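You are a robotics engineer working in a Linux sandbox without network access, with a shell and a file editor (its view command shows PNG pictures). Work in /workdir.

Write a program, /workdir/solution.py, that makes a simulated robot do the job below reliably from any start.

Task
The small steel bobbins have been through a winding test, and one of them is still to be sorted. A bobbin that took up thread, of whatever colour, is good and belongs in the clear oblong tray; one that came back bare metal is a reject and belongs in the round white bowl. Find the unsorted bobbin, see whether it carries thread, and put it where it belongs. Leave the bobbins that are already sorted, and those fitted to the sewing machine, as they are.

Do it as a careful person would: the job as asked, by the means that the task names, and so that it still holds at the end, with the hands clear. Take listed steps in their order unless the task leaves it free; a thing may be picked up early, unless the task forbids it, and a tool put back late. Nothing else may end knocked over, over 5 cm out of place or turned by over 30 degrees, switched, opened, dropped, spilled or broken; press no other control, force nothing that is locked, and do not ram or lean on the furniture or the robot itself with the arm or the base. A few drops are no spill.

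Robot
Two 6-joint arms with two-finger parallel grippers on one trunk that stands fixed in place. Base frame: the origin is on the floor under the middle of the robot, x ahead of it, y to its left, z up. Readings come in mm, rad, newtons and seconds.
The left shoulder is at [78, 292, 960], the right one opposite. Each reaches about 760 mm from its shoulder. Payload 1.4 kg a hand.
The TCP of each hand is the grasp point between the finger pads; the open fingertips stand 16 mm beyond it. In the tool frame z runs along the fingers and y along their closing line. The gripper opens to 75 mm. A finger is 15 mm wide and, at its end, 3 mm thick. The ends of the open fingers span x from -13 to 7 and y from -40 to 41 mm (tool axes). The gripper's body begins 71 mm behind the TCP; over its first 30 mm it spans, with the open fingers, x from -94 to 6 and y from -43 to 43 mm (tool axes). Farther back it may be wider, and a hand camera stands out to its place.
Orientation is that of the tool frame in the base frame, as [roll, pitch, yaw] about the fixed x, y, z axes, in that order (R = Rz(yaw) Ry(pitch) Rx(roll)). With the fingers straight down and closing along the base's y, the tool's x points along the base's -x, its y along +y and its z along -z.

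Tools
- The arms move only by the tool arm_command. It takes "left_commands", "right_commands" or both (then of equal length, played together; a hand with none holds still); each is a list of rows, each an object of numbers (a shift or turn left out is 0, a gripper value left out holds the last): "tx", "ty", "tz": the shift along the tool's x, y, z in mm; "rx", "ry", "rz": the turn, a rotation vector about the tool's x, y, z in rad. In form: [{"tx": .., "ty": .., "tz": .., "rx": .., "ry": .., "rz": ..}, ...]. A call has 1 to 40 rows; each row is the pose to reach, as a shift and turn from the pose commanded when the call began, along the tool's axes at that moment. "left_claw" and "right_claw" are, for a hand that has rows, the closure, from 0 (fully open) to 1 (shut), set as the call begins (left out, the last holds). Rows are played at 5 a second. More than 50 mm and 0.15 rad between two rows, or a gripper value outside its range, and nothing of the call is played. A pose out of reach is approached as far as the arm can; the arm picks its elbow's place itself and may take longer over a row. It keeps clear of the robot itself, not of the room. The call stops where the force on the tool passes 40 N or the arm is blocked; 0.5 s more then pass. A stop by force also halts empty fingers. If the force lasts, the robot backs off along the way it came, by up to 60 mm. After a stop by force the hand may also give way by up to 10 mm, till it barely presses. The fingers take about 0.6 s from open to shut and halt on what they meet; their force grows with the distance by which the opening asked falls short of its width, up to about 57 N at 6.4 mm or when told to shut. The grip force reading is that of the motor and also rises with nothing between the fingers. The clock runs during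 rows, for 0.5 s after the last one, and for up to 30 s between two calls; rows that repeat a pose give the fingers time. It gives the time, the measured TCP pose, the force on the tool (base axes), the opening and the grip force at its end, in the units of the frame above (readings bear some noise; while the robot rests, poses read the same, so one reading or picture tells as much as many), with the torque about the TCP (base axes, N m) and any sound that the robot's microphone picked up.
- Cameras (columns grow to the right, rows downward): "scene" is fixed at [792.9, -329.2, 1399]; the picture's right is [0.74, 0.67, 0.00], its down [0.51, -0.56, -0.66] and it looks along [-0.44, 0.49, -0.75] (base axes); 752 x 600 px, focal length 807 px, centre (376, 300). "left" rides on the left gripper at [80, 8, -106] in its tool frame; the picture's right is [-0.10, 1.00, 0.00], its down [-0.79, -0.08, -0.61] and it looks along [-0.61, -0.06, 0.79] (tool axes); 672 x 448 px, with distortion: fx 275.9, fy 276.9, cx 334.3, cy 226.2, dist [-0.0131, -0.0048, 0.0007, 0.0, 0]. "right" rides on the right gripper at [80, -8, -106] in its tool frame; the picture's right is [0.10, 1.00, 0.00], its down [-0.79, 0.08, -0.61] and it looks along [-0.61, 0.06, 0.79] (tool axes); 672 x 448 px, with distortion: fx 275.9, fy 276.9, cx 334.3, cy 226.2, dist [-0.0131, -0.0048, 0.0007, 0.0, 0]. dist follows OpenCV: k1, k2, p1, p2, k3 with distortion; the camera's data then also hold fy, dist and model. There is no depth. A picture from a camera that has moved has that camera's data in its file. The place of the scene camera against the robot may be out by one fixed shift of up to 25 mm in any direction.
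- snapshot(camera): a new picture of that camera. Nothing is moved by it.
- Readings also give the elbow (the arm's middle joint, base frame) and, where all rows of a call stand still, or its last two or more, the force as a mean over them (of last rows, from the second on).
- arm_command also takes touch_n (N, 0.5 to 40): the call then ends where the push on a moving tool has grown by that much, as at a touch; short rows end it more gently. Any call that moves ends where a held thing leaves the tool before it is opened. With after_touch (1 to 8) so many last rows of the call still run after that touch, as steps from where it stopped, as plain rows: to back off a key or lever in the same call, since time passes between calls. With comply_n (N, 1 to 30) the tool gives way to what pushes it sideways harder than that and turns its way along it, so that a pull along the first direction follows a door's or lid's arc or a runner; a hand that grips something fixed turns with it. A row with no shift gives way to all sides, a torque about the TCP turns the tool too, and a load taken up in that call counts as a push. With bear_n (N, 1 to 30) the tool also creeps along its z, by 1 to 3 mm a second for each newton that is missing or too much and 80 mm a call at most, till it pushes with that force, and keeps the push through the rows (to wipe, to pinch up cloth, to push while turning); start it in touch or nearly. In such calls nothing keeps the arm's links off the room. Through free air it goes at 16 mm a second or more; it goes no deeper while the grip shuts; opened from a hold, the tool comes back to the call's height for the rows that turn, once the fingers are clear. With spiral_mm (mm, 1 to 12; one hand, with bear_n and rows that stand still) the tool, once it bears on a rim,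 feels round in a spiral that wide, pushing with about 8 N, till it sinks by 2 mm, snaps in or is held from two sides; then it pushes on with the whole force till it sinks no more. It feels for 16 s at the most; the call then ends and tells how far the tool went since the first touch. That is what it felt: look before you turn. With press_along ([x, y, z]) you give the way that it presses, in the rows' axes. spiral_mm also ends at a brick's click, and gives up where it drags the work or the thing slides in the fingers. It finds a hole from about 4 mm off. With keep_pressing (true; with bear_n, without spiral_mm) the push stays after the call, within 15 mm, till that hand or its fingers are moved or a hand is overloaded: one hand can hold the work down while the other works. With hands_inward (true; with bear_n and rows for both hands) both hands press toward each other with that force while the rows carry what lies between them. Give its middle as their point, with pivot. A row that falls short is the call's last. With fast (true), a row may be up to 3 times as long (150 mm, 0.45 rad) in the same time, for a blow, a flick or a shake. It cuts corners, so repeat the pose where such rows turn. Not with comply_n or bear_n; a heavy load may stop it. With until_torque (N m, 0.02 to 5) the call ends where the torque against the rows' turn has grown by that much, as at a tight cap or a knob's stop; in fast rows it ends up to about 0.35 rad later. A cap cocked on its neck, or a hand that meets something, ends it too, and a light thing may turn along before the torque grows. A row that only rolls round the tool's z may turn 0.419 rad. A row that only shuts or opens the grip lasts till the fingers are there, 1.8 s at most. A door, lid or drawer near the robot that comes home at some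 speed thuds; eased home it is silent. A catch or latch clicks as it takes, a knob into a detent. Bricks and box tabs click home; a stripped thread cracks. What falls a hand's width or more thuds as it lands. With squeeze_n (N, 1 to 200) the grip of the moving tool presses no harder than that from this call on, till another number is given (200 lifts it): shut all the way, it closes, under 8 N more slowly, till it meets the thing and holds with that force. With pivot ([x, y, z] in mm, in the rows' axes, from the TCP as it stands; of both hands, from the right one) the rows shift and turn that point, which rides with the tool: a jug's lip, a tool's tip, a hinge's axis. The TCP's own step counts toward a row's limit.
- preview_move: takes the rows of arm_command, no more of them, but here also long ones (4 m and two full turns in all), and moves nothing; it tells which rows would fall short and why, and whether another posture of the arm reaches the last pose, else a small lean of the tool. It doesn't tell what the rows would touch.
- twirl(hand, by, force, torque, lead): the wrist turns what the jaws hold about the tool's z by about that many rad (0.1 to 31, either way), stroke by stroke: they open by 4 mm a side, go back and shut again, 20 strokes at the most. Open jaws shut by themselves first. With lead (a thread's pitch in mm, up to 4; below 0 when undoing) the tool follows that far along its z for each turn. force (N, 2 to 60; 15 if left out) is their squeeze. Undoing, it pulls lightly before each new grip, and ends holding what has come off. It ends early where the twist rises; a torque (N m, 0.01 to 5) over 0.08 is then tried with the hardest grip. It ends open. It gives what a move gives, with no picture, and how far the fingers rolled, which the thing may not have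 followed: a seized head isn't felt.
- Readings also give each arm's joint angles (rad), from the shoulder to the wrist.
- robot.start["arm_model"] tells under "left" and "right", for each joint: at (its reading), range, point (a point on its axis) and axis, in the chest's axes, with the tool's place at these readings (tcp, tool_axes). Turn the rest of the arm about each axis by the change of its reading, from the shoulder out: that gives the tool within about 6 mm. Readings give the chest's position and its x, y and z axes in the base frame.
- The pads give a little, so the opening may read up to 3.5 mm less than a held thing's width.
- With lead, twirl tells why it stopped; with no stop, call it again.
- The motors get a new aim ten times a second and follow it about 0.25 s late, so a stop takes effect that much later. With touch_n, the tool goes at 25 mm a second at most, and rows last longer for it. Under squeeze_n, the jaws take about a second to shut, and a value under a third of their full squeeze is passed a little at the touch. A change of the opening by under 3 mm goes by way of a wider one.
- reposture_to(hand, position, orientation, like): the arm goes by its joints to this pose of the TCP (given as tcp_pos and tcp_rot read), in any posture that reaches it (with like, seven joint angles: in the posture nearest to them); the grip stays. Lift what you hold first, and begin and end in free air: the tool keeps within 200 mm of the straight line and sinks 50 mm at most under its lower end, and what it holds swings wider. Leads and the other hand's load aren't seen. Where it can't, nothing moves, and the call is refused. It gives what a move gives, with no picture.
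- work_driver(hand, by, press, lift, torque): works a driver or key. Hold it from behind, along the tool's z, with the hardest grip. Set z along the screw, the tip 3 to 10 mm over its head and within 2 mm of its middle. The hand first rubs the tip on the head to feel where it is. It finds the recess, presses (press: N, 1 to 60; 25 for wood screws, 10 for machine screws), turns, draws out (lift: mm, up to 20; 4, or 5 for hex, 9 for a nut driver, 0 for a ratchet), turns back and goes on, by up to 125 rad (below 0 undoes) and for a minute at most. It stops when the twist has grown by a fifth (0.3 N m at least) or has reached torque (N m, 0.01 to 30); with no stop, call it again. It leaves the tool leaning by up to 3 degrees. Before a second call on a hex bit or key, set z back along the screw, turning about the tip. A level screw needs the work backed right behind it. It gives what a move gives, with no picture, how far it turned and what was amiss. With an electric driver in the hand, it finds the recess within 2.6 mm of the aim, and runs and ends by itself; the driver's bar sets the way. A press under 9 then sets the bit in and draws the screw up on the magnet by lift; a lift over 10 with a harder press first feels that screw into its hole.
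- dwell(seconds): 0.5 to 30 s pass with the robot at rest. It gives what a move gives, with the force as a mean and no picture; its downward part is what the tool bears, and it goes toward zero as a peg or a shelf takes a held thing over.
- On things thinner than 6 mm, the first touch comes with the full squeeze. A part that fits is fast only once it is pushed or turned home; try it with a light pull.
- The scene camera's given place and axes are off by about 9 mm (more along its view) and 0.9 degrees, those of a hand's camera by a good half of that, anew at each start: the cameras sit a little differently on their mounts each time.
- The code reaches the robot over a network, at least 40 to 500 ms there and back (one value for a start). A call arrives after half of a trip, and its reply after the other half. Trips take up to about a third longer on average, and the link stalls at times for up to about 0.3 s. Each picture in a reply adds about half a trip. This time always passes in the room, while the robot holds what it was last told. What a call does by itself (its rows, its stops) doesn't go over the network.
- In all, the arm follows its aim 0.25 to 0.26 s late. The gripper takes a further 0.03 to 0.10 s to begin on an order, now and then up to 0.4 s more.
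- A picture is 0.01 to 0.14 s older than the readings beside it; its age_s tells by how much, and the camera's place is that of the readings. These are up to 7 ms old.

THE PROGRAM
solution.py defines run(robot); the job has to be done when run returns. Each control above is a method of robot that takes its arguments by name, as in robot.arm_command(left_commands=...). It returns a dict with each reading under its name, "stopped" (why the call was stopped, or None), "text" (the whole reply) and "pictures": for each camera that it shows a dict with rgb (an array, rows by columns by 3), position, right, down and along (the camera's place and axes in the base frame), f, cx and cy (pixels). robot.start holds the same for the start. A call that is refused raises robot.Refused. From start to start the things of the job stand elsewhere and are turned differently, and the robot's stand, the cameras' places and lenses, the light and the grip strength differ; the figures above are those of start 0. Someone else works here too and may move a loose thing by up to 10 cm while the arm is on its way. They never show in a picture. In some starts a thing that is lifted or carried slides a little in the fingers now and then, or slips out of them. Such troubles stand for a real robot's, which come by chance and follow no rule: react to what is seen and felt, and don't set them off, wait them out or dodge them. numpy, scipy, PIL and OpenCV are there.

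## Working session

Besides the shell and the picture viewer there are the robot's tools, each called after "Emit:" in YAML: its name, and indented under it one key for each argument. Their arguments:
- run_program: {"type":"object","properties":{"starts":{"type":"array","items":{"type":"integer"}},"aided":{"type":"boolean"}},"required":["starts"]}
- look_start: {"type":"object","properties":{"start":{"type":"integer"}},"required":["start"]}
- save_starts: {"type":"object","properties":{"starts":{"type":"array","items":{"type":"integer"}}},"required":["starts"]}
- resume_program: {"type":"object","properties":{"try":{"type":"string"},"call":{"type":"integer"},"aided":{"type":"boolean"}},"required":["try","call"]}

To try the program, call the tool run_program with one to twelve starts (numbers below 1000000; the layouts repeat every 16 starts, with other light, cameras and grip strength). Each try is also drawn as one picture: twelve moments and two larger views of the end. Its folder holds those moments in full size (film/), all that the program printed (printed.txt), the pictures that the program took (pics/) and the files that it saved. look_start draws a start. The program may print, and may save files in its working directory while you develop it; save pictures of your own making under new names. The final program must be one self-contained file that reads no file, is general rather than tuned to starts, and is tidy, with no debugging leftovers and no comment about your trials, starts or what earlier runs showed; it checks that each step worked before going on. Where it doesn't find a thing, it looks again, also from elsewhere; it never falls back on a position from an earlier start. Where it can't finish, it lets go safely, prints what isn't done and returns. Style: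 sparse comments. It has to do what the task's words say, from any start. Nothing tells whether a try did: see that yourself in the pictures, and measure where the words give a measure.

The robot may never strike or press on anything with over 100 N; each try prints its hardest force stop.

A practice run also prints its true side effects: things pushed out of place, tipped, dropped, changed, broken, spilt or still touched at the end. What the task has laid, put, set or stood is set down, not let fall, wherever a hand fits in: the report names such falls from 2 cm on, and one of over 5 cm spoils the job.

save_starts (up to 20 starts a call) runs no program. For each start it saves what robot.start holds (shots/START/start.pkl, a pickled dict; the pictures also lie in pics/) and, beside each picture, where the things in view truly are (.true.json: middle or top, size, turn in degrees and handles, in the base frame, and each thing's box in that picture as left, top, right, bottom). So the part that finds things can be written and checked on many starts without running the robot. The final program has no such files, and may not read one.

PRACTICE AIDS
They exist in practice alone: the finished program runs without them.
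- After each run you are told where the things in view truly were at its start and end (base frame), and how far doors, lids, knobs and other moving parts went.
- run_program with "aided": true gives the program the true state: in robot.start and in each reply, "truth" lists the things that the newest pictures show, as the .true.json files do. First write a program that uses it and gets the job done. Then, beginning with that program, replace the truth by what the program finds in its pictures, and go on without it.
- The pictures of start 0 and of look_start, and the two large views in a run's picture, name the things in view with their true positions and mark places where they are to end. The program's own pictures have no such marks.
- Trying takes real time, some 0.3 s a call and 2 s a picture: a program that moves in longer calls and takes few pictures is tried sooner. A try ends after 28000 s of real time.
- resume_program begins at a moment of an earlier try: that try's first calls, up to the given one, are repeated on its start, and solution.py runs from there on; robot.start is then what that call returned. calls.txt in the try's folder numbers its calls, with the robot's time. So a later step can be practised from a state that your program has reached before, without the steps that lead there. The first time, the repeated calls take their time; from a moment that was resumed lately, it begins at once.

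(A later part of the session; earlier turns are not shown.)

Emit:
run_program:
  starts: [116,117,118,119,120,121,122,123,124,125,126,127]

```text
start 116: the program ran to its end; ended at 70 s after 34 calls; force stops 0; side effects: none; picture: runs/019_start116/film.png
truly, at the start (base frame, mm): empty bobbin middle [340.0, 29.0, 756.0], turned -100.0 degrees; bead bowl top [534.0, -110.0, 754.0], turned 172.0 degrees; bead bowl middle [534.0, -110.0, 771.0], turned 172.0 degrees; thread tension knob middle [616.0, -300.0, 924.0], turned to 135.0 degrees (shut 0.0, open 270.0); spindle cap middle [617.0, -349.0, 925.0], turned -90.0 degrees; top thread bobbin middle [625.0, -349.0, 924.0], turned -90.0 degrees; bobbin cover middle [634.0, -270.0, 802.0], slid to 0.0 (shut 0.0, open 34.0); needle bar middle [670.0, -271.0, 854.0], slid to 0.1 (shut 0.0, open 15.0); dotted fabric piece middle [661.0, -236.0, 802.0]; sewing light button middle [635.0, -392.0, 930.0], slid to -0.0 (shut 0.0, open 2.0); floral fabric piece middle [662.0, -235.0, 800.0]; speed switch middle [628.0, -401.0, 905.0], slid to 0.0 (shut 0.0, open 10.0); start and stop button middle [621.0, -400.0, 854.0], slid to -0.0 (shut 0.0, open 2.0); presser foot middle [675.0, -271.0, 820.0], slid to 0.5 (shut 0.0, open 7.0); sewing machine middle [664.0, -321.0, 879.0], turned -90.0 degrees; bobbin winder spindle middle [672.0, -382.0, 974.0], turned to -0.0 degrees (shut 0.0, open 360.0)
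truly, at the end (base frame, mm): empty bobbin middle [540.0, -112.0, 760.0], turned -125.0 degrees; bead bowl top [534.0, -110.0, 754.0], turned 172.0 degrees; spindle cap middle [617.0, -349.0, 925.0], turned -90.0 degrees; thread tension knob middle [616.0, -300.0, 924.0], turned to 135.0 degrees (shut 0.0, open 270.0); top thread bobbin middle [625.0, -349.0, 924.0], turned -90.0 degrees; speed switch middle [628.0, -401.0, 905.0], slid to 0.0 (shut 0.0, open 10.0); sewing light button middle [635.0, -392.0, 930.0], slid to -0.0 (shut 0.0, open 2.0); start and stop button middle [621.0, -400.0, 854.0], slid to -0.0 (shut 0.0, open 2.0); marking chalk middle [598.0, 381.0, 753.0], turned -70.0 degrees; bobbin winder spindle middle [672.0, -382.0, 974.0], turned to -0.0 degrees (shut 0.0, open 360.0); handwheel middle [666.0, -443.0, 908.0], turned to -0.0 degrees (shut 0.0, open 360.0); bobbin cover middle [634.0, -270.0, 802.0], slid to 0.0 (shut 0.0, open 34.0); sewing machine middle [664.0, -321.0, 879.0], turned -90.0 degrees; bead bowl middle [534.0, -110.0, 771.0], turned 172.0 degrees; lint brush middle [591.0, -516.0, 754.0], turned -82.0 degrees; needle bar middle [670.0, -271.0, 854.0], slid to 0.1 (shut 0.0, open 15.0)
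truly, parts that move: thread tension knob turns from 0 (shut) to 270 (open) degrees: 135 at the start, 135 to 135 on the way, 135 at the end; bobbin cover slides from 0 (shut) to 34 (open) mm: 0 at the start, 0 to 0 on the way, 0 at the end; needle bar slides from 0 (shut) to 15 (open) mm: 0.1 at the start, 0.1 to 0.1 on the way, 0.1 at the end; sewing light button slides from 0 (shut) to 2 (open) mm: -0 at the start, -0 to -0 on the way, -0 at the end; speed switch slides from 0 (shut) to 10 (open) mm: 0 at the start, 0 to 0 on the way, 0 at the end; start and stop button slides from 0 (shut) to 2 (open) mm: -0 at the start, -0 to -0 on the way, -0 at the end; presser foot slides from 0 (shut) to 7 (open) mm: 0.5 at the start, 0.5 to 0.5 on the way, 0.5 at the end; bobbin winder spindle turns from 0 (shut) to 360 (open) degrees: -0 at the start, -0 to -0 on the way, -0 at the end
Looking again: the bobbin is no longer where it was | Done: the bobbin is in the bowl.

start 117: the program ran to its end; ended at 56 s after 27 calls; force stops 0; side effects: none; picture: runs/019_start117/film.png
truly, at the start (base frame, mm): empty bobbin middle [525.0, -31.0, 756.0], turned 84.0 degrees; bead bowl top [573.0, -254.0, 754.0], turned 118.0 degrees; bead bowl middle [573.0, -254.0, 771.0], turned 118.0 degrees; thread tension knob middle [666.0, -350.0, 924.0], turned to 135.0 degrees (shut 0.0, open 270.0); spindle cap middle [667.0, -399.0, 925.0], turned -90.0 degrees; top thread bobbin middle [675.0, -399.0, 924.0], turned -90.0 degrees; sewing light button middle [684.0, -442.0, 930.0], slid to -0.0 (shut 0.0, open 2.0); speed switch middle [678.0, -451.0, 905.0], slid to 0.0 (shut 0.0, open 10.0); bobbin cover middle [684.0, -320.0, 802.0], slid to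 0.0 (shut 0.0, open 34.0)
truly, at the end (base frame, mm): empty bobbin middle [573.0, -256.0, 760.0], turned 61.0 degrees; bead bowl top [573.0, -254.0, 754.0], turned 118.0 degrees; bead bowl middle [573.0, -254.0, 771.0], turned 118.0 degrees; thread tension knob middle [666.0, -350.0, 924.0], turned to 135.0 degrees (shut 0.0, open 270.0); spindle cap middle [667.0, -399.0, 925.0], turned -90.0 degrees; top thread bobbin middle [675.0, -399.0, 924.0], turned -90.0 degrees; speed switch middle [678.0, -451.0, 905.0], slid to 0.0 (shut 0.0, open 10.0); sewing light button middle [684.0, -442.0, 930.0], slid to -0.0 (shut 0.0, open 2.0); start and stop button middle [671.0, -450.0, 854.0], slid to -0.0 (shut 0.0, open 2.0); bobbin cover middle [684.0, -320.0, 802.0], slid to 0.0 (shut 0.0, open 34.0)
truly, parts that move: thread tension knob turns from 0 (shut) to 270 (open) degrees: 135 at the start, 135 to 135 on the way, 135 at the end; sewing light button slides from 0 (shut) to 2 (open) mm: -0 at the start, -0 to -0 on the way, -0 at the end; speed switch slides from 0 (shut) to 10 (open) mm: 0 at the start, 0 to 0 on the way, 0 at the end; bobbin cover slides from 0 (shut) to 34 (open) mm: 0 at the start, 0 to 0 on the way, 0 at the end; presser foot slides from 0 (shut) to 7 (open) mm: 0.5 at the start, 0.5 to 0.5 on the way, 0.5 at the end; start and stop button slides from 0 (shut) to 2 (open) mm: -0 at the start, -0 to -0 on the way, -0 at the end; handwheel turns from 0 (shut) to 360 (open) degrees: -0 at the start, -0 to -0 on the way, -0 at the end; bobbin winder spindle turns from 0 (shut) to 360 (open) degrees: -0 at the start, -0 to -0 on the way, -0 at the end
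Done: the bobbin is in the bowl.

start 118: the program ran to its end; ended at 85 s after 39 calls; force stops 0; side effects: none; picture: runs/019_start118/film.png
truly, at the start (base frame, mm): empty bobbin middle [352.0, 151.0, 756.0], turned 149.0 degrees; bead bowl top [428.0, -192.0, 754.0], turned -52.0 degrees; bead bowl middle [428.0, -192.0, 771.0], turned -52.0 degrees; thread tension knob middle [616.0, -300.0, 924.0], turned to 135.0 degrees (shut 0.0, open 270.0); spindle cap middle [617.0, -349.0, 925.0], turned -90.0 degrees; top thread bobbin middle [625.0, -349.0, 924.0], turned -90.0 degrees; bobbin cover middle [634.0, -270.0, 802.0], slid to 0.0 (shut 0.0, open 34.0); needle bar middle [670.0, -271.0, 854.0], slid to 0.1 (shut 0.0, open 15.0); dotted fabric piece middle [661.0, -236.0, 802.0]; floral fabric piece middle [662.0, -235.0, 800.0]; sewing light button middle [635.0, -392.0, 930.0], slid to -0.0 (shut 0.0, open 2.0); presser foot middle [675.0, -271.0, 820.0], slid to 0.5 (shut 0.0, open 7.0); speed switch middle [628.0, -401.0, 905.0], slid to 0.0 (shut 0.0, open 10.0); start and stop button middle [621.0, -400.0, 854.0], slid to -0.0 (shut 0.0, open 2.0); sewing machine middle [664.0, -321.0, 879.0], turned -90.0 degrees; presser foot lever middle [708.0, -273.0, 859.0], turned to -0.0 degrees (shut 0.0, open 75.0)
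truly, at the end (base frame, mm): empty bobbin middle [430.0, -188.0, 760.0], turned 102.0 degrees; bead bowl top [430.0, -191.0, 754.0], turned -52.0 degrees; bead bowl middle [430.0, -191.0, 771.0], turned -52.0 degrees; thread tension knob middle [616.0, -300.0, 924.0], turned to 135.0 degrees (shut 0.0, open 270.0); start and stop button middle [621.0, -400.0, 854.0], slid to -0.0 (shut 0.0, open 2.0); marking chalk middle [598.0, 381.0, 753.0], turned -70.0 degrees; bobbin winder spindle middle [672.0, -382.0, 974.0], turned to -0.0 degrees (shut 0.0, open 360.0); bobbin cover middle [634.0, -270.0, 802.0], slid to 0.0 (shut 0.0, open 34.0); sewing machine middle [664.0, -321.0, 879.0], turned -90.0 degrees; lint brush middle [591.0, -516.0, 754.0], turned -82.0 degrees; needle bar middle [670.0, -271.0, 854.0], slid to 0.1 (shut 0.0, open 15.0); presser foot middle [675.0, -271.0, 820.0], slid to 0.5 (shut 0.0, open 7.0); dotted fabric piece middle [661.0, -236.0, 802.0]
truly, parts that move: thread tension knob turns from 0 (shut) to 270 (open) degrees: 135 at the start, 135 to 135 on the way, 135 at the end; bobbin cover slides from 0 (shut) to 34 (open) mm: 0 at the start, 0 to 0 on the way, 0 at the end; needle bar slides from 0 (shut) to 15 (open) mm: 0.1 at the start, 0.1 to 0.1 on the way, 0.1 at the end; sewing light button slides from 0 (shut) to 2 (open) mm: -0 at the start, -0 to -0 on the way, -0 at the end; presser foot slides from 0 (shut) to 7 (open) mm: 0.5 at the start, 0.5 to 0.5 on the way, 0.5 at the end; speed switch slides from 0 (shut) to 10 (open) mm: 0 at the start, 0 to 0 on the way, 0 at the end; start and stop button slides from 0 (shut) to 2 (open) mm: -0 at the start, -0 to -0 on the way, -0 at the end; presser foot lever turns from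 0 (shut) to 75 (open) degrees: -0 at the start, -0 to -0 on the way, -0 at the end
Looking again: the bobbin is no longer where it was | Done: the bobbin is in the bowl.

start 119: the program ran to its end; ended at 123 s after 56 calls; force stops 0; side effects: none; picture: runs/019_start119/film.png
truly, at the start (base frame, mm): empty bobbin middle [581.0, 193.0, 756.0], turned 103.0 degrees; bead bowl top [608.0, -108.0, 754.0], turned 145.0 degrees; bead bowl middle [608.0, -108.0, 771.0], turned 145.0 degrees; thread tension knob middle [716.0, -300.0, 924.0], turned to 135.0 degrees (shut 0.0, open 270.0)
truly, at the end (base frame, mm): empty bobbin middle [609.0, -109.0, 760.0], turned 66.0 degrees; bead bowl top [608.0, -108.0, 754.0], turned 145.0 degrees
truly, parts that move: thread tension knob turns from 0 (shut) to 270 (open) degrees: 135 at the start, 135 to 135 on the way, 135 at the end; bobbin cover slides from 0 (shut) to 34 (open) mm: 0 at the start, 0 to 0 on the way, 0 at the end; needle bar slides from 0 (shut) to 15 (open) mm: 0.1 at the start, 0.1 to 0.1 on the way, 0.1 at the end; presser foot slides from 0 (shut) to 7 (open) mm: 0.5 at the start, 0.5 to 0.5 on the way, 0.5 at the end; presser foot lever turns from 0 (shut) to 75 (open) degrees: -0 at the start, -0 to -0 on the way, -0 at the end
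Done: the bobbin is in the bowl.

start 120: the program ran to its end; ended at 78 s after 36 calls; force stops 0; side effects: none; picture: runs/019_start120/film.png
truly, at the start (base frame, mm): empty bobbin middle [481.0, 141.0, 756.0], turned 12.0 degrees; bead bowl top [437.0, -167.0, 754.0], turned 72.0 degrees; bead bowl middle [437.0, -167.0, 771.0], turned 72.0 degrees; thread tension knob middle [616.0, -300.0, 924.0], turned to 135.0 degrees (shut 0.0, open 270.0); spindle cap middle [617.0, -349.0, 925.0], turned -90.0 degrees; bobbin cover middle [634.0, -270.0, 802.0], slid to 0.0 (shut 0.0, open 34.0); top thread bobbin middle [625.0, -349.0, 924.0], turned -90.0 degrees; dotted fabric piece middle [661.0, -236.0, 802.0]; floral fabric piece middle [662.0, -235.0, 800.0]; needle bar middle [670.0, -271.0, 854.0], slid to 0.1 (shut 0.0, open 15.0); marking chalk middle [598.0, 381.0, 753.0], turned -70.0 degrees; presser foot middle [675.0, -271.0, 820.0], slid to 0.5 (shut 0.0, open 7.0); sewing light button middle [635.0, -392.0, 930.0], slid to -0.0 (shut 0.0, open 2.0); speed switch middle [628.0, -401.0, 905.0], slid to 0.0 (shut 0.0, open 10.0); start and stop button middle [621.0, -400.0, 854.0], slid to -0.0 (shut 0.0, open 2.0); sewing machine middle [664.0, -321.0, 879.0], turned -90.0 degrees
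truly, at the end (base frame, mm): empty bobbin middle [440.0, -175.0, 760.0], turned 0.0 degrees; bead bowl top [436.0, -168.0, 754.0], turned 72.0 degrees; bead bowl middle [436.0, -168.0, 771.0], turned 72.0 degrees; speed switch middle [628.0, -401.0, 905.0], slid to 0.0 (shut 0.0, open 10.0); start and stop button middle [621.0, -400.0, 854.0], slid to -0.0 (shut 0.0, open 2.0); marking chalk middle [598.0, 381.0, 753.0], turned -70.0 degrees; thimble middle [600.0, 290.0, 760.0], turned -90.0 degrees; handwheel middle [666.0, -443.0, 908.0], turned to -0.0 degrees (shut 0.0, open 360.0); bobbin cover middle [634.0, -270.0, 802.0], slid to 0.0 (shut 0.0, open 34.0); sewing machine middle [664.0, -321.0, 879.0], turned -90.0 degrees; lint brush middle [591.0, -516.0, 754.0], turned -82.0 degrees; needle bar middle [670.0, -271.0, 854.0], slid to 0.1 (shut 0.0, open 15.0); presser foot middle [675.0, -271.0, 820.0], slid to 0.5 (shut 0.0, open 7.0); dotted fabric piece middle [661.0, -236.0, 802.0]; floral fabric piece middle [662.0, -235.0, 800.0]
truly, parts that move: thread tension knob turns from 0 (shut) to 270 (open) degrees: 135 at the start, 135 to 135 on the way, 135 at the end; bobbin cover slides from 0 (shut) to 34 (open) mm: 0 at the start, 0 to 0 on the way, 0 at the end; needle bar slides from 0 (shut) to 15 (open) mm: 0.1 at the start, 0.1 to 0.1 on the way, 0.1 at the end; presser foot slides from 0 (shut) to 7 (open) mm: 0.5 at the start, 0.5 to 0.5 on the way, 0.5 at the end; sewing light button slides from 0 (shut) to 2 (open) mm: -0 at the start, -0 to -0 on the way, -0 at the end; speed switch slides from 0 (shut) to 10 (open) mm: 0 at the start, 0 to 0 on the way, 0 at the end; start and stop button slides from 0 (shut) to 2 (open) mm: -0 at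 the start, -0 to -0 on the way, -0 at the end; bobbin winder spindle turns from 0 (shut) to 360 (open) degrees: -0 at the start, -0 to -0 on the way, -0 at the end
Looking again: the bobbin is no longer where it was | Done: the bobbin is in the bowl.

start 121: the program ran to its end; ended at 120 s after 65 calls; force stops 0; side effects: none; picture: runs/019_start121/film.png
truly, at the start (base frame, mm): empty bobbin middle [495.0, 60.0, 756.0], turned -64.0 degrees; bead bowl top [428.0, -225.0, 754.0], turned 132.0 degrees; bead bowl middle [428.0, -225.0, 771.0], turned 132.0 degrees; bobbin cover middle [684.0, -320.0, 802.0], slid to 0.0 (shut 0.0, open 34.0); marking chalk middle [648.0, 331.0, 753.0], turned -70.0 degrees; dotted fabric piece middle [711.0, -286.0, 802.0]; floral fabric piece middle [712.0, -285.0, 800.0]; presser foot middle [725.0, -321.0, 820.0], slid to 0.5 (shut 0.0, open 7.0)
truly, at the end (base frame, mm): empty bobbin middle [427.0, -224.0, 760.0], turned -111.0 degrees; bead bowl top [428.0, -226.0, 754.0], turned 132.0 degrees; bead bowl middle [428.0, -226.0, 771.0], turned 132.0 degrees; thread tension knob middle [666.0, -350.0, 924.0], turned to 135.0 degrees (shut 0.0, open 270.0); spindle cap middle [667.0, -399.0, 925.0], turned -90.0 degrees; top thread bobbin middle [675.0, -399.0, 924.0], turned -90.0 degrees; speed switch middle [678.0, -451.0, 905.0], slid to 0.0 (shut 0.0, open 10.0); sewing light button middle [684.0, -442.0, 930.0], slid to -0.0 (shut 0.0, open 2.0); start and stop button middle [671.0, -450.0, 854.0], slid to -0.0 (shut 0.0, open 2.0)
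truly, parts that move: bobbin cover slides from 0 (shut) to 34 (open) mm: 0 at the start, 0 to 0 on the way, 0 at the end; presser foot slides from 0 (shut) to 7 (open) mm: 0.5 at the start, 0.5 to 0.5 on the way, 0.5 at the end; thread tension knob turns from 0 (shut) to 270 (open) degrees: 135 at the start, 135 to 135 on the way, 135 at the end; speed switch slides from 0 (shut) to 10 (open) mm: 0 at the start, 0 to 0 on the way, 0 at the end; sewing light button slides from 0 (shut) to 2 (open) mm: -0 at the start, -0 to -0 on the way, -0 at the end; start and stop button slides from 0 (shut) to 2 (open) mm: -0 at the start, -0 to -0 on the way, -0 at the end; bobbin winder spindle turns from 0 (shut) to 360 (open) degrees: -0 at the start, -0 to -0 on the way, -0 at the end; handwheel turns from 0 (shut) to 360 (open) degrees: -0 at the start, -0 to -0 on the way, -0 at the end
Looking again: the bobbin is no longer where it was | Done: the bobbin is in the bowl.

start 122: the program ran to its end; ended at 110 s after 58 calls; force stops 0; side effects: none; picture: runs/019_start122/film.png
truly, at the start (base frame, mm): empty bobbin middle [519.0, 250.0, 756.0], turned 81.0 degrees; bead bowl top [569.0, -121.0, 754.0], turned -132.0 degrees; bead bowl middle [569.0, -121.0, 771.0], turned -132.0 degrees; thread tension knob middle [666.0, -250.0, 924.0], turned to 135.0 degrees (shut 0.0, open 270.0); thread take-up lever middle [688.0, -233.0, 942.0], turned to 0.0 degrees (shut 0.0, open 60.0); spindle cap middle [667.0, -299.0, 925.0], turned -90.0 degrees; bobbin cover middle [684.0, -220.0, 802.0], slid to 0.0 (shut 0.0, open 34.0); top thread bobbin middle [675.0, -299.0, 924.0], turned -90.0 degrees; dotted fabric piece middle [711.0, -186.0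, 802.0]; floral fabric piece middle [712.0, -185.0, 800.0]; needle bar middle [720.0, -221.0, 854.0], slid to 0.1 (shut 0.0, open 15.0); presser foot middle [725.0, -221.0, 820.0], slid to 0.5 (shut 0.0, open 7.0); sewing light button middle [685.0, -342.0, 930.0], slid to -0.0 (shut 0.0, open 2.0); speed switch middle [678.0, -351.0, 905.0], slid to 0.0 (shut 0.0, open 10.0); start and stop button middle [671.0, -350.0, 854.0], slid to -0.0 (shut 0.0, open 2.0)
truly, at the end (base frame, mm): empty bobbin middle [574.0, -124.0, 760.0], turned 44.0 degrees; bead bowl top [571.0, -123.0, 754.0], turned -132.0 degrees; thread tension knob middle [666.0, -250.0, 924.0], turned to 135.0 degrees (shut 0.0, open 270.0); start and stop button middle [671.0, -350.0, 854.0], slid to -0.0 (shut 0.0, open 2.0); bead bowl middle [571.0, -123.0, 771.0], turned -132.0 degrees; thimble middle [650.0, 340.0, 760.0], turned -90.0 degrees; thread take-up lever middle [688.0, -233.0, 942.0], turned to 0.0 degrees (shut 0.0, open 60.0); marking chalk middle [648.0, 431.0, 753.0], turned -70.0 degrees; lint brush middle [641.0, -466.0, 754.0], turned -82.0 degrees
truly, parts that move: thread tension knob turns from 0 (shut) to 270 (open) degrees: 135 at the start, 135 to 135 on the way, 135 at the end; thread take-up lever turns from 0 (shut) to 60 (open) degrees: 0 at the start, 0 to 0 on the way, 0 at the end; bobbin cover slides from 0 (shut) to 34 (open) mm: 0 at the start, 0 to 0 on the way, 0 at the end; needle bar slides from 0 (shut) to 15 (open) mm: 0.1 at the start, 0.1 to 0.1 on the way, 0.1 at the end; presser foot slides from 0 (shut) to 7 (open) mm: 0.5 at the start, 0.5 to 0.5 on the way, 0.5 at the end; sewing light button slides from 0 (shut) to 2 (open) mm: -0 at the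 start, -0 to -0 on the way, -0 at the end; speed switch slides from 0 (shut) to 10 (open) mm: 0 at the start, 0 to 0 on the way, 0 at the end; start and stop button slides from 0 (shut) to 2 (open) mm: -0 at the start, -0 to -0 on the way, -0 at the end
Done: the bobbin is in the bowl.

start 123: the program ran to its end; ended at 53 s after 26 calls; force stops 0; side effects: none; picture: runs/019_start123/film.png
truly, at the start (base frame, mm): empty bobbin middle [607.0, 100.0, 756.0], turned 118.0 degrees; bead bowl top [541.0, -55.0, 754.0], turned -99.0 degrees; bead bowl middle [541.0, -55.0, 771.0], turned -99.0 degrees; thimble middle [700.0, 240.0, 760.0], turned -90.0 degrees
truly, at the end (base frame, mm): empty bobbin middle [542.0, -58.0, 760.0], turned 103.0 degrees; bead bowl top [542.0, -56.0, 754.0], turned -99.0 degrees
truly, parts that move: bobbin cover slides from 0 (shut) to 34 (open) mm: 0 at the start, 0 to 0 on the way, 0 at the end; needle bar slides from 0 (shut) to 15 (open) mm: 0.1 at the start, 0.1 to 0.1 on the way, 0.1 at the end; presser foot slides from 0 (shut) to 7 (open) mm: 0.5 at the start, 0.5 to 0.5 on the way, 0.5 at the end; thread tension knob turns from 0 (shut) to 270 (open) degrees: 135 at the start, 135 to 135 on the way, 135 at the end; thread take-up lever turns from 0 (shut) to 60 (open) degrees: 0 at the start, 0 to 0 on the way, 0 at the end; start and stop button slides from 0 (shut) to 2 (open) mm: -0 at the start, -0 to -0 on the way, -0 at the end; sewing light button slides from 0 (shut) to 2 (open) mm: -0 at the start, -0 to -0 on the way, -0 at the end; presser foot lever turns from 0 (shut) to 75 (open) degrees: -0 at the start, -0 to -0 on the way, -0 at the end
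Done: the bobbin is in the bowl.

start 124: the program ran to its end; ended at 59 s after 31 calls; force stops 0; side effects: none; picture: runs/019_start124/film.png
truly, at the start (base frame, mm): empty bobbin middle [472.0, 2.0, 756.0], turned 129.0 degrees; bead bowl top [407.0, -148.0, 754.0], turned 77.0 degrees; bead bowl middle [407.0, -148.0, 771.0], turned 77.0 degrees; marking chalk middle [648.0, 331.0, 753.0], turned -70.0 degrees; bobbin cover middle [684.0, -320.0, 802.0], slid to 0.0 (shut 0.0, open 34.0); dotted fabric piece middle [711.0, -286.0, 802.0]; floral fabric piece middle [712.0, -285.0, 800.0]; thimble middle [650.0, 240.0, 760.0], turned -90.0 degrees; presser foot middle [725.0, -321.0, 820.0], slid to 0.5 (shut 0.0, open 7.0); sewing machine middle [714.0, -371.0, 879.0], turned -90.0 degrees; green sewing button middle [726.0, 304.0, 755.0], turned -32.0 degrees
truly, at the end (base frame, mm): empty bobbin middle [408.0, -151.0, 760.0], turned 116.0 degrees; bead bowl top [409.0, -150.0, 754.0], turned 77.0 degrees; bead bowl middle [409.0, -150.0, 771.0], turned 77.0 degrees
truly, parts that move: bobbin cover slides from 0 (shut) to 34 (open) mm: 0 at the start, 0 to 0 on the way, 0 at the end; presser foot slides from 0 (shut) to 7 (open) mm: 0.5 at the start, 0.5 to 0.5 on the way, 0.5 at the end; thread tension knob turns from 0 (shut) to 270 (open) degrees: 135 at the start, 135 to 135 on the way, 135 at the end; thread take-up lever turns from 0 (shut) to 60 (open) degrees: 0 at the start, 0 to 0 on the way, 0 at the end; needle bar slides from 0 (shut) to 15 (open) mm: 0.1 at the start, 0.1 to 0.1 on the way, 0.1 at the end; presser foot lever turns from 0 (shut) to 75 (open) degrees: -0 at the start, -0 to -0 on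 the way, -0 at the end
Done: the bobbin is in the bowl.

start 125: the program ran to its end; ended at 51 s after 26 calls; force stops 0; side effects: none; picture: runs/019_start125/film.png
truly, at the start (base frame, mm): empty bobbin middle [508.0, 197.0, 756.0], turned 99.0 degrees; bead bowl top [444.0, 44.0, 754.0], turned 44.0 degrees; bead bowl middle [444.0, 44.0, 771.0], turned 44.0 degrees; thimble middle [650.0, 340.0, 760.0], turned -90.0 degrees
truly, at the end (base frame, mm): empty bobbin middle [441.0, 40.0, 760.0], turned 78.0 degrees; bead bowl top [444.0, 42.0, 754.0], turned 44.0 degrees; bead bowl middle [444.0, 42.0, 771.0], turned 44.0 degrees; sewing light button middle [685.0, -342.0, 930.0], slid to -0.0 (shut 0.0, open 2.0); start and stop button middle [671.0, -350.0, 854.0], slid to -0.0 (shut 0.0, open 2.0); lint brush middle [641.0, -466.0, 754.0], turned -82.0 degrees
truly, parts that move: speed switch slides from 0 (shut) to 10 (open) mm: 0 at the start, 0 to 0 on the way, 0 at the end; thread tension knob turns from 0 (shut) to 270 (open) degrees: 135 at the start, 135 to 135 on the way, 135 at the end; sewing light button slides from 0 (shut) to 2 (open) mm: -0 at the start, -0 to -0 on the way, -0 at the end; start and stop button slides from 0 (shut) to 2 (open) mm: -0 at the start, -0 to -0 on the way, -0 at the end; bobbin cover slides from 0 (shut) to 34 (open) mm: 0 at the start, 0 to 0 on the way, 0 at the end; needle bar slides from 0 (shut) to 15 (open) mm: 0.1 at the start, 0.1 to 0.1 on the way, 0.1 at the end; presser foot slides from 0 (shut) to 7 (open) mm: 0.5 at the start, 0.5 to 0.5 on the way, 0.5 at the end; presser foot lever turns from 0 (shut) to 75 (open) degrees: -0 at the start, -0 to -0 on the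 way, -0 at the end
Done: the bobbin is in the bowl.

start 126: the program ran to its end; ended at 61 s after 32 calls; force stops 0; side effects: none; picture: runs/019_start126/film.png
truly, at the start (base frame, mm): empty bobbin middle [429.0, 50.0, 756.0], turned 85.0 degrees; bead bowl top [521.0, -26.0, 754.0], turned 179.0 degrees; bead bowl middle [521.0, -26.0, 771.0], turned 179.0 degrees; thimble middle [650.0, 290.0, 760.0], turned -90.0 degrees; thread tension knob middle [666.0, -300.0, 924.0], turned to 135.0 degrees (shut 0.0, open 270.0); marking chalk middle [648.0, 381.0, 753.0], turned -70.0 degrees; spindle cap middle [667.0, -349.0, 925.0], turned -90.0 degrees; top thread bobbin middle [675.0, -349.0, 924.0], turned -90.0 degrees; bobbin cover middle [684.0, -270.0, 802.0], slid to 0.0 (shut 0.0, open 34.0)
truly, at the end (base frame, mm): empty bobbin middle [530.0, -22.0, 760.0], turned 71.0 degrees; bead bowl top [521.0, -26.0, 754.0], turned 179.0 degrees; thread tension knob middle [666.0, -300.0, 924.0], turned to 135.0 degrees (shut 0.0, open 270.0); thimble middle [650.0, 290.0, 760.0], turned -90.0 degrees
truly, parts that move: thread tension knob turns from 0 (shut) to 270 (open) degrees: 135 at the start, 135 to 135 on the way, 135 at the end; bobbin cover slides from 0 (shut) to 34 (open) mm: 0 at the start, 0 to 0 on the way, 0 at the end; needle bar slides from 0 (shut) to 15 (open) mm: 0.1 at the start, 0.1 to 0.1 on the way, 0.1 at the end; presser foot slides from 0 (shut) to 7 (open) mm: 0.5 at the start, 0.5 to 0.5 on the way, 0.5 at the end; presser foot lever turns from 0 (shut) to 75 (open) degrees: -0 at the start, -0 to -0 on the way, -0 at the end
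Done: the bobbin is in the bowl.

start 127: the program ran to its end; ended at 120 s after 53 calls; force stops 0; side effects: none; picture: runs/019_start127/film.png
truly, at the start (base frame, mm): empty bobbin middle [633.0, 125.0, 756.0], turned 152.0 degrees; bead bowl top [638.0, -140.0, 754.0], turned 89.0 degrees; bead bowl middle [638.0, -140.0, 771.0], turned 89.0 degrees; thread tension knob middle [716.0, -250.0, 924.0], turned to 135.0 degrees (shut 0.0, open 270.0); spindle cap middle [717.0, -299.0, 925.0], turned -90.0 degrees; top thread bobbin middle [725.0, -299.0, 924.0], turned -90.0 degrees; bobbin cover middle [734.0, -220.0, 802.0], slid to 0.0 (shut 0.0, open 34.0); sewing light button middle [735.0, -342.0, 930.0], slid to -0.0 (shut 0.0, open 2.0); start and stop button middle [721.0, -350.0, 854.0], slid to -0.0 (shut 0.0, open 2.0); needle bar middle [770.0, -221.0, 854.0], slid to 0.1 (shut 0.0, open 15.0); dotted fabric piece middle [761.0, -186.0, 802.0]; floral fabric piece middle [762.0, -185.0, 800.0]; sewing machine middle [764.0, -271.0, 879.0], turned -90.0 degrees; presser foot middle [775.0, -221.0, 820.0], slid to 0.5 (shut 0.0, open 7.0)
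truly, at the end (base frame, mm): empty bobbin middle [641.0, -141.0, 760.0], turned 119.0 degrees; bead bowl top [638.0, -140.0, 754.0], turned 89.0 degrees
truly, parts that move: thread tension knob turns from 0 (shut) to 270 (open) degrees: 135 at the start, 135 to 135 on the way, 135 at the end; bobbin cover slides from 0 (shut) to 34 (open) mm: 0 at the start, 0 to 0 on the way, 0 at the end; sewing light button slides from 0 (shut) to 2 (open) mm: -0 at the start, -0 to -0 on the way, -0 at the end; start and stop button slides from 0 (shut) to 2 (open) mm: -0 at the start, -0 to -0 on the way, -0 at the end; needle bar slides from 0 (shut) to 15 (open) mm: 0.1 at the start, 0.1 to 0.1 on the way, 0.1 at the end; presser foot slides from 0 (shut) to 7 (open) mm: 0.5 at the start, 0.5 to 0.5 on the way, 0.5 at the end; presser foot lever turns from 0 (shut) to 75 (open) degrees: -0 at the start, -0 to -0 on the way, -0 at the end; thread take-up lever turns from 0 (shut) to 60 (open) degrees: 0 at the start, 0 to 0 on the way, 0 at the end
Done: the bobbin is in the bowl.
```

```bash
cd /workdir && ls && ls runs | tail -30 && cat mk.sh && wc -l sol.py
```

```text
bak
bank.pkl
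bank.py
c.py
dbg.py
dev_ok1.py
dev_ok2.py
ed.py
exlib.py
f.py
g.py
j.py
kin.py
lint.py
main.py
mk.sh
mkx.py
mont.py
o.pkl
o1.pkl
o13.pkl
o29.pkl
o36.pkl
p1.py
p2.py
p3.py
p4.py
p5.py
pics
rl.py
rp.py
runs
shots
sol.py
sol_prev.py
solution.py
start0
t1.py
t10.py
t11.py
t12.py
t13.py
t14.py
t15.py
t16.py
t17.py
t18.py
t19.py
t2.py
t20.py
t21.py
t22.py
t23.py
t24.py
t25.py
t26.py
t27.py
t28.py
t29.py
t3.py
t30.py
t31.py
t32.py
t33.py
t34.py
t35.py
t36.py
t37.py
t38.py
t39.py
t4.py
t40.py
t41.py
t42.py
t5.py
t6.py
t7.py
t8.py
t9.py
tile.py
tr.py
v
vis.py
vis_ok1.py
wound.pkl
x.py
xbody.py
z.py
016_start8
016_start9
017_start100
017_start101
017_start102
017_start103
017_start104
017_start105
017_start106
017_start107
017_start108
017_start109
017_start110
017_start111
018_start112
018_start113
018_start114
018_start115
019_start116
019_start117
019_start118
019_start119
019_start120
019_start121
019_start122
019_start123
019_start124
019_start125
019_start126
019_start127
cat p1.py p2.py p3.py p4.py p5.py > sol.py; cat sol.py dbg.py $@ > solution.py; python3 lint.py
1116 sol.py
```

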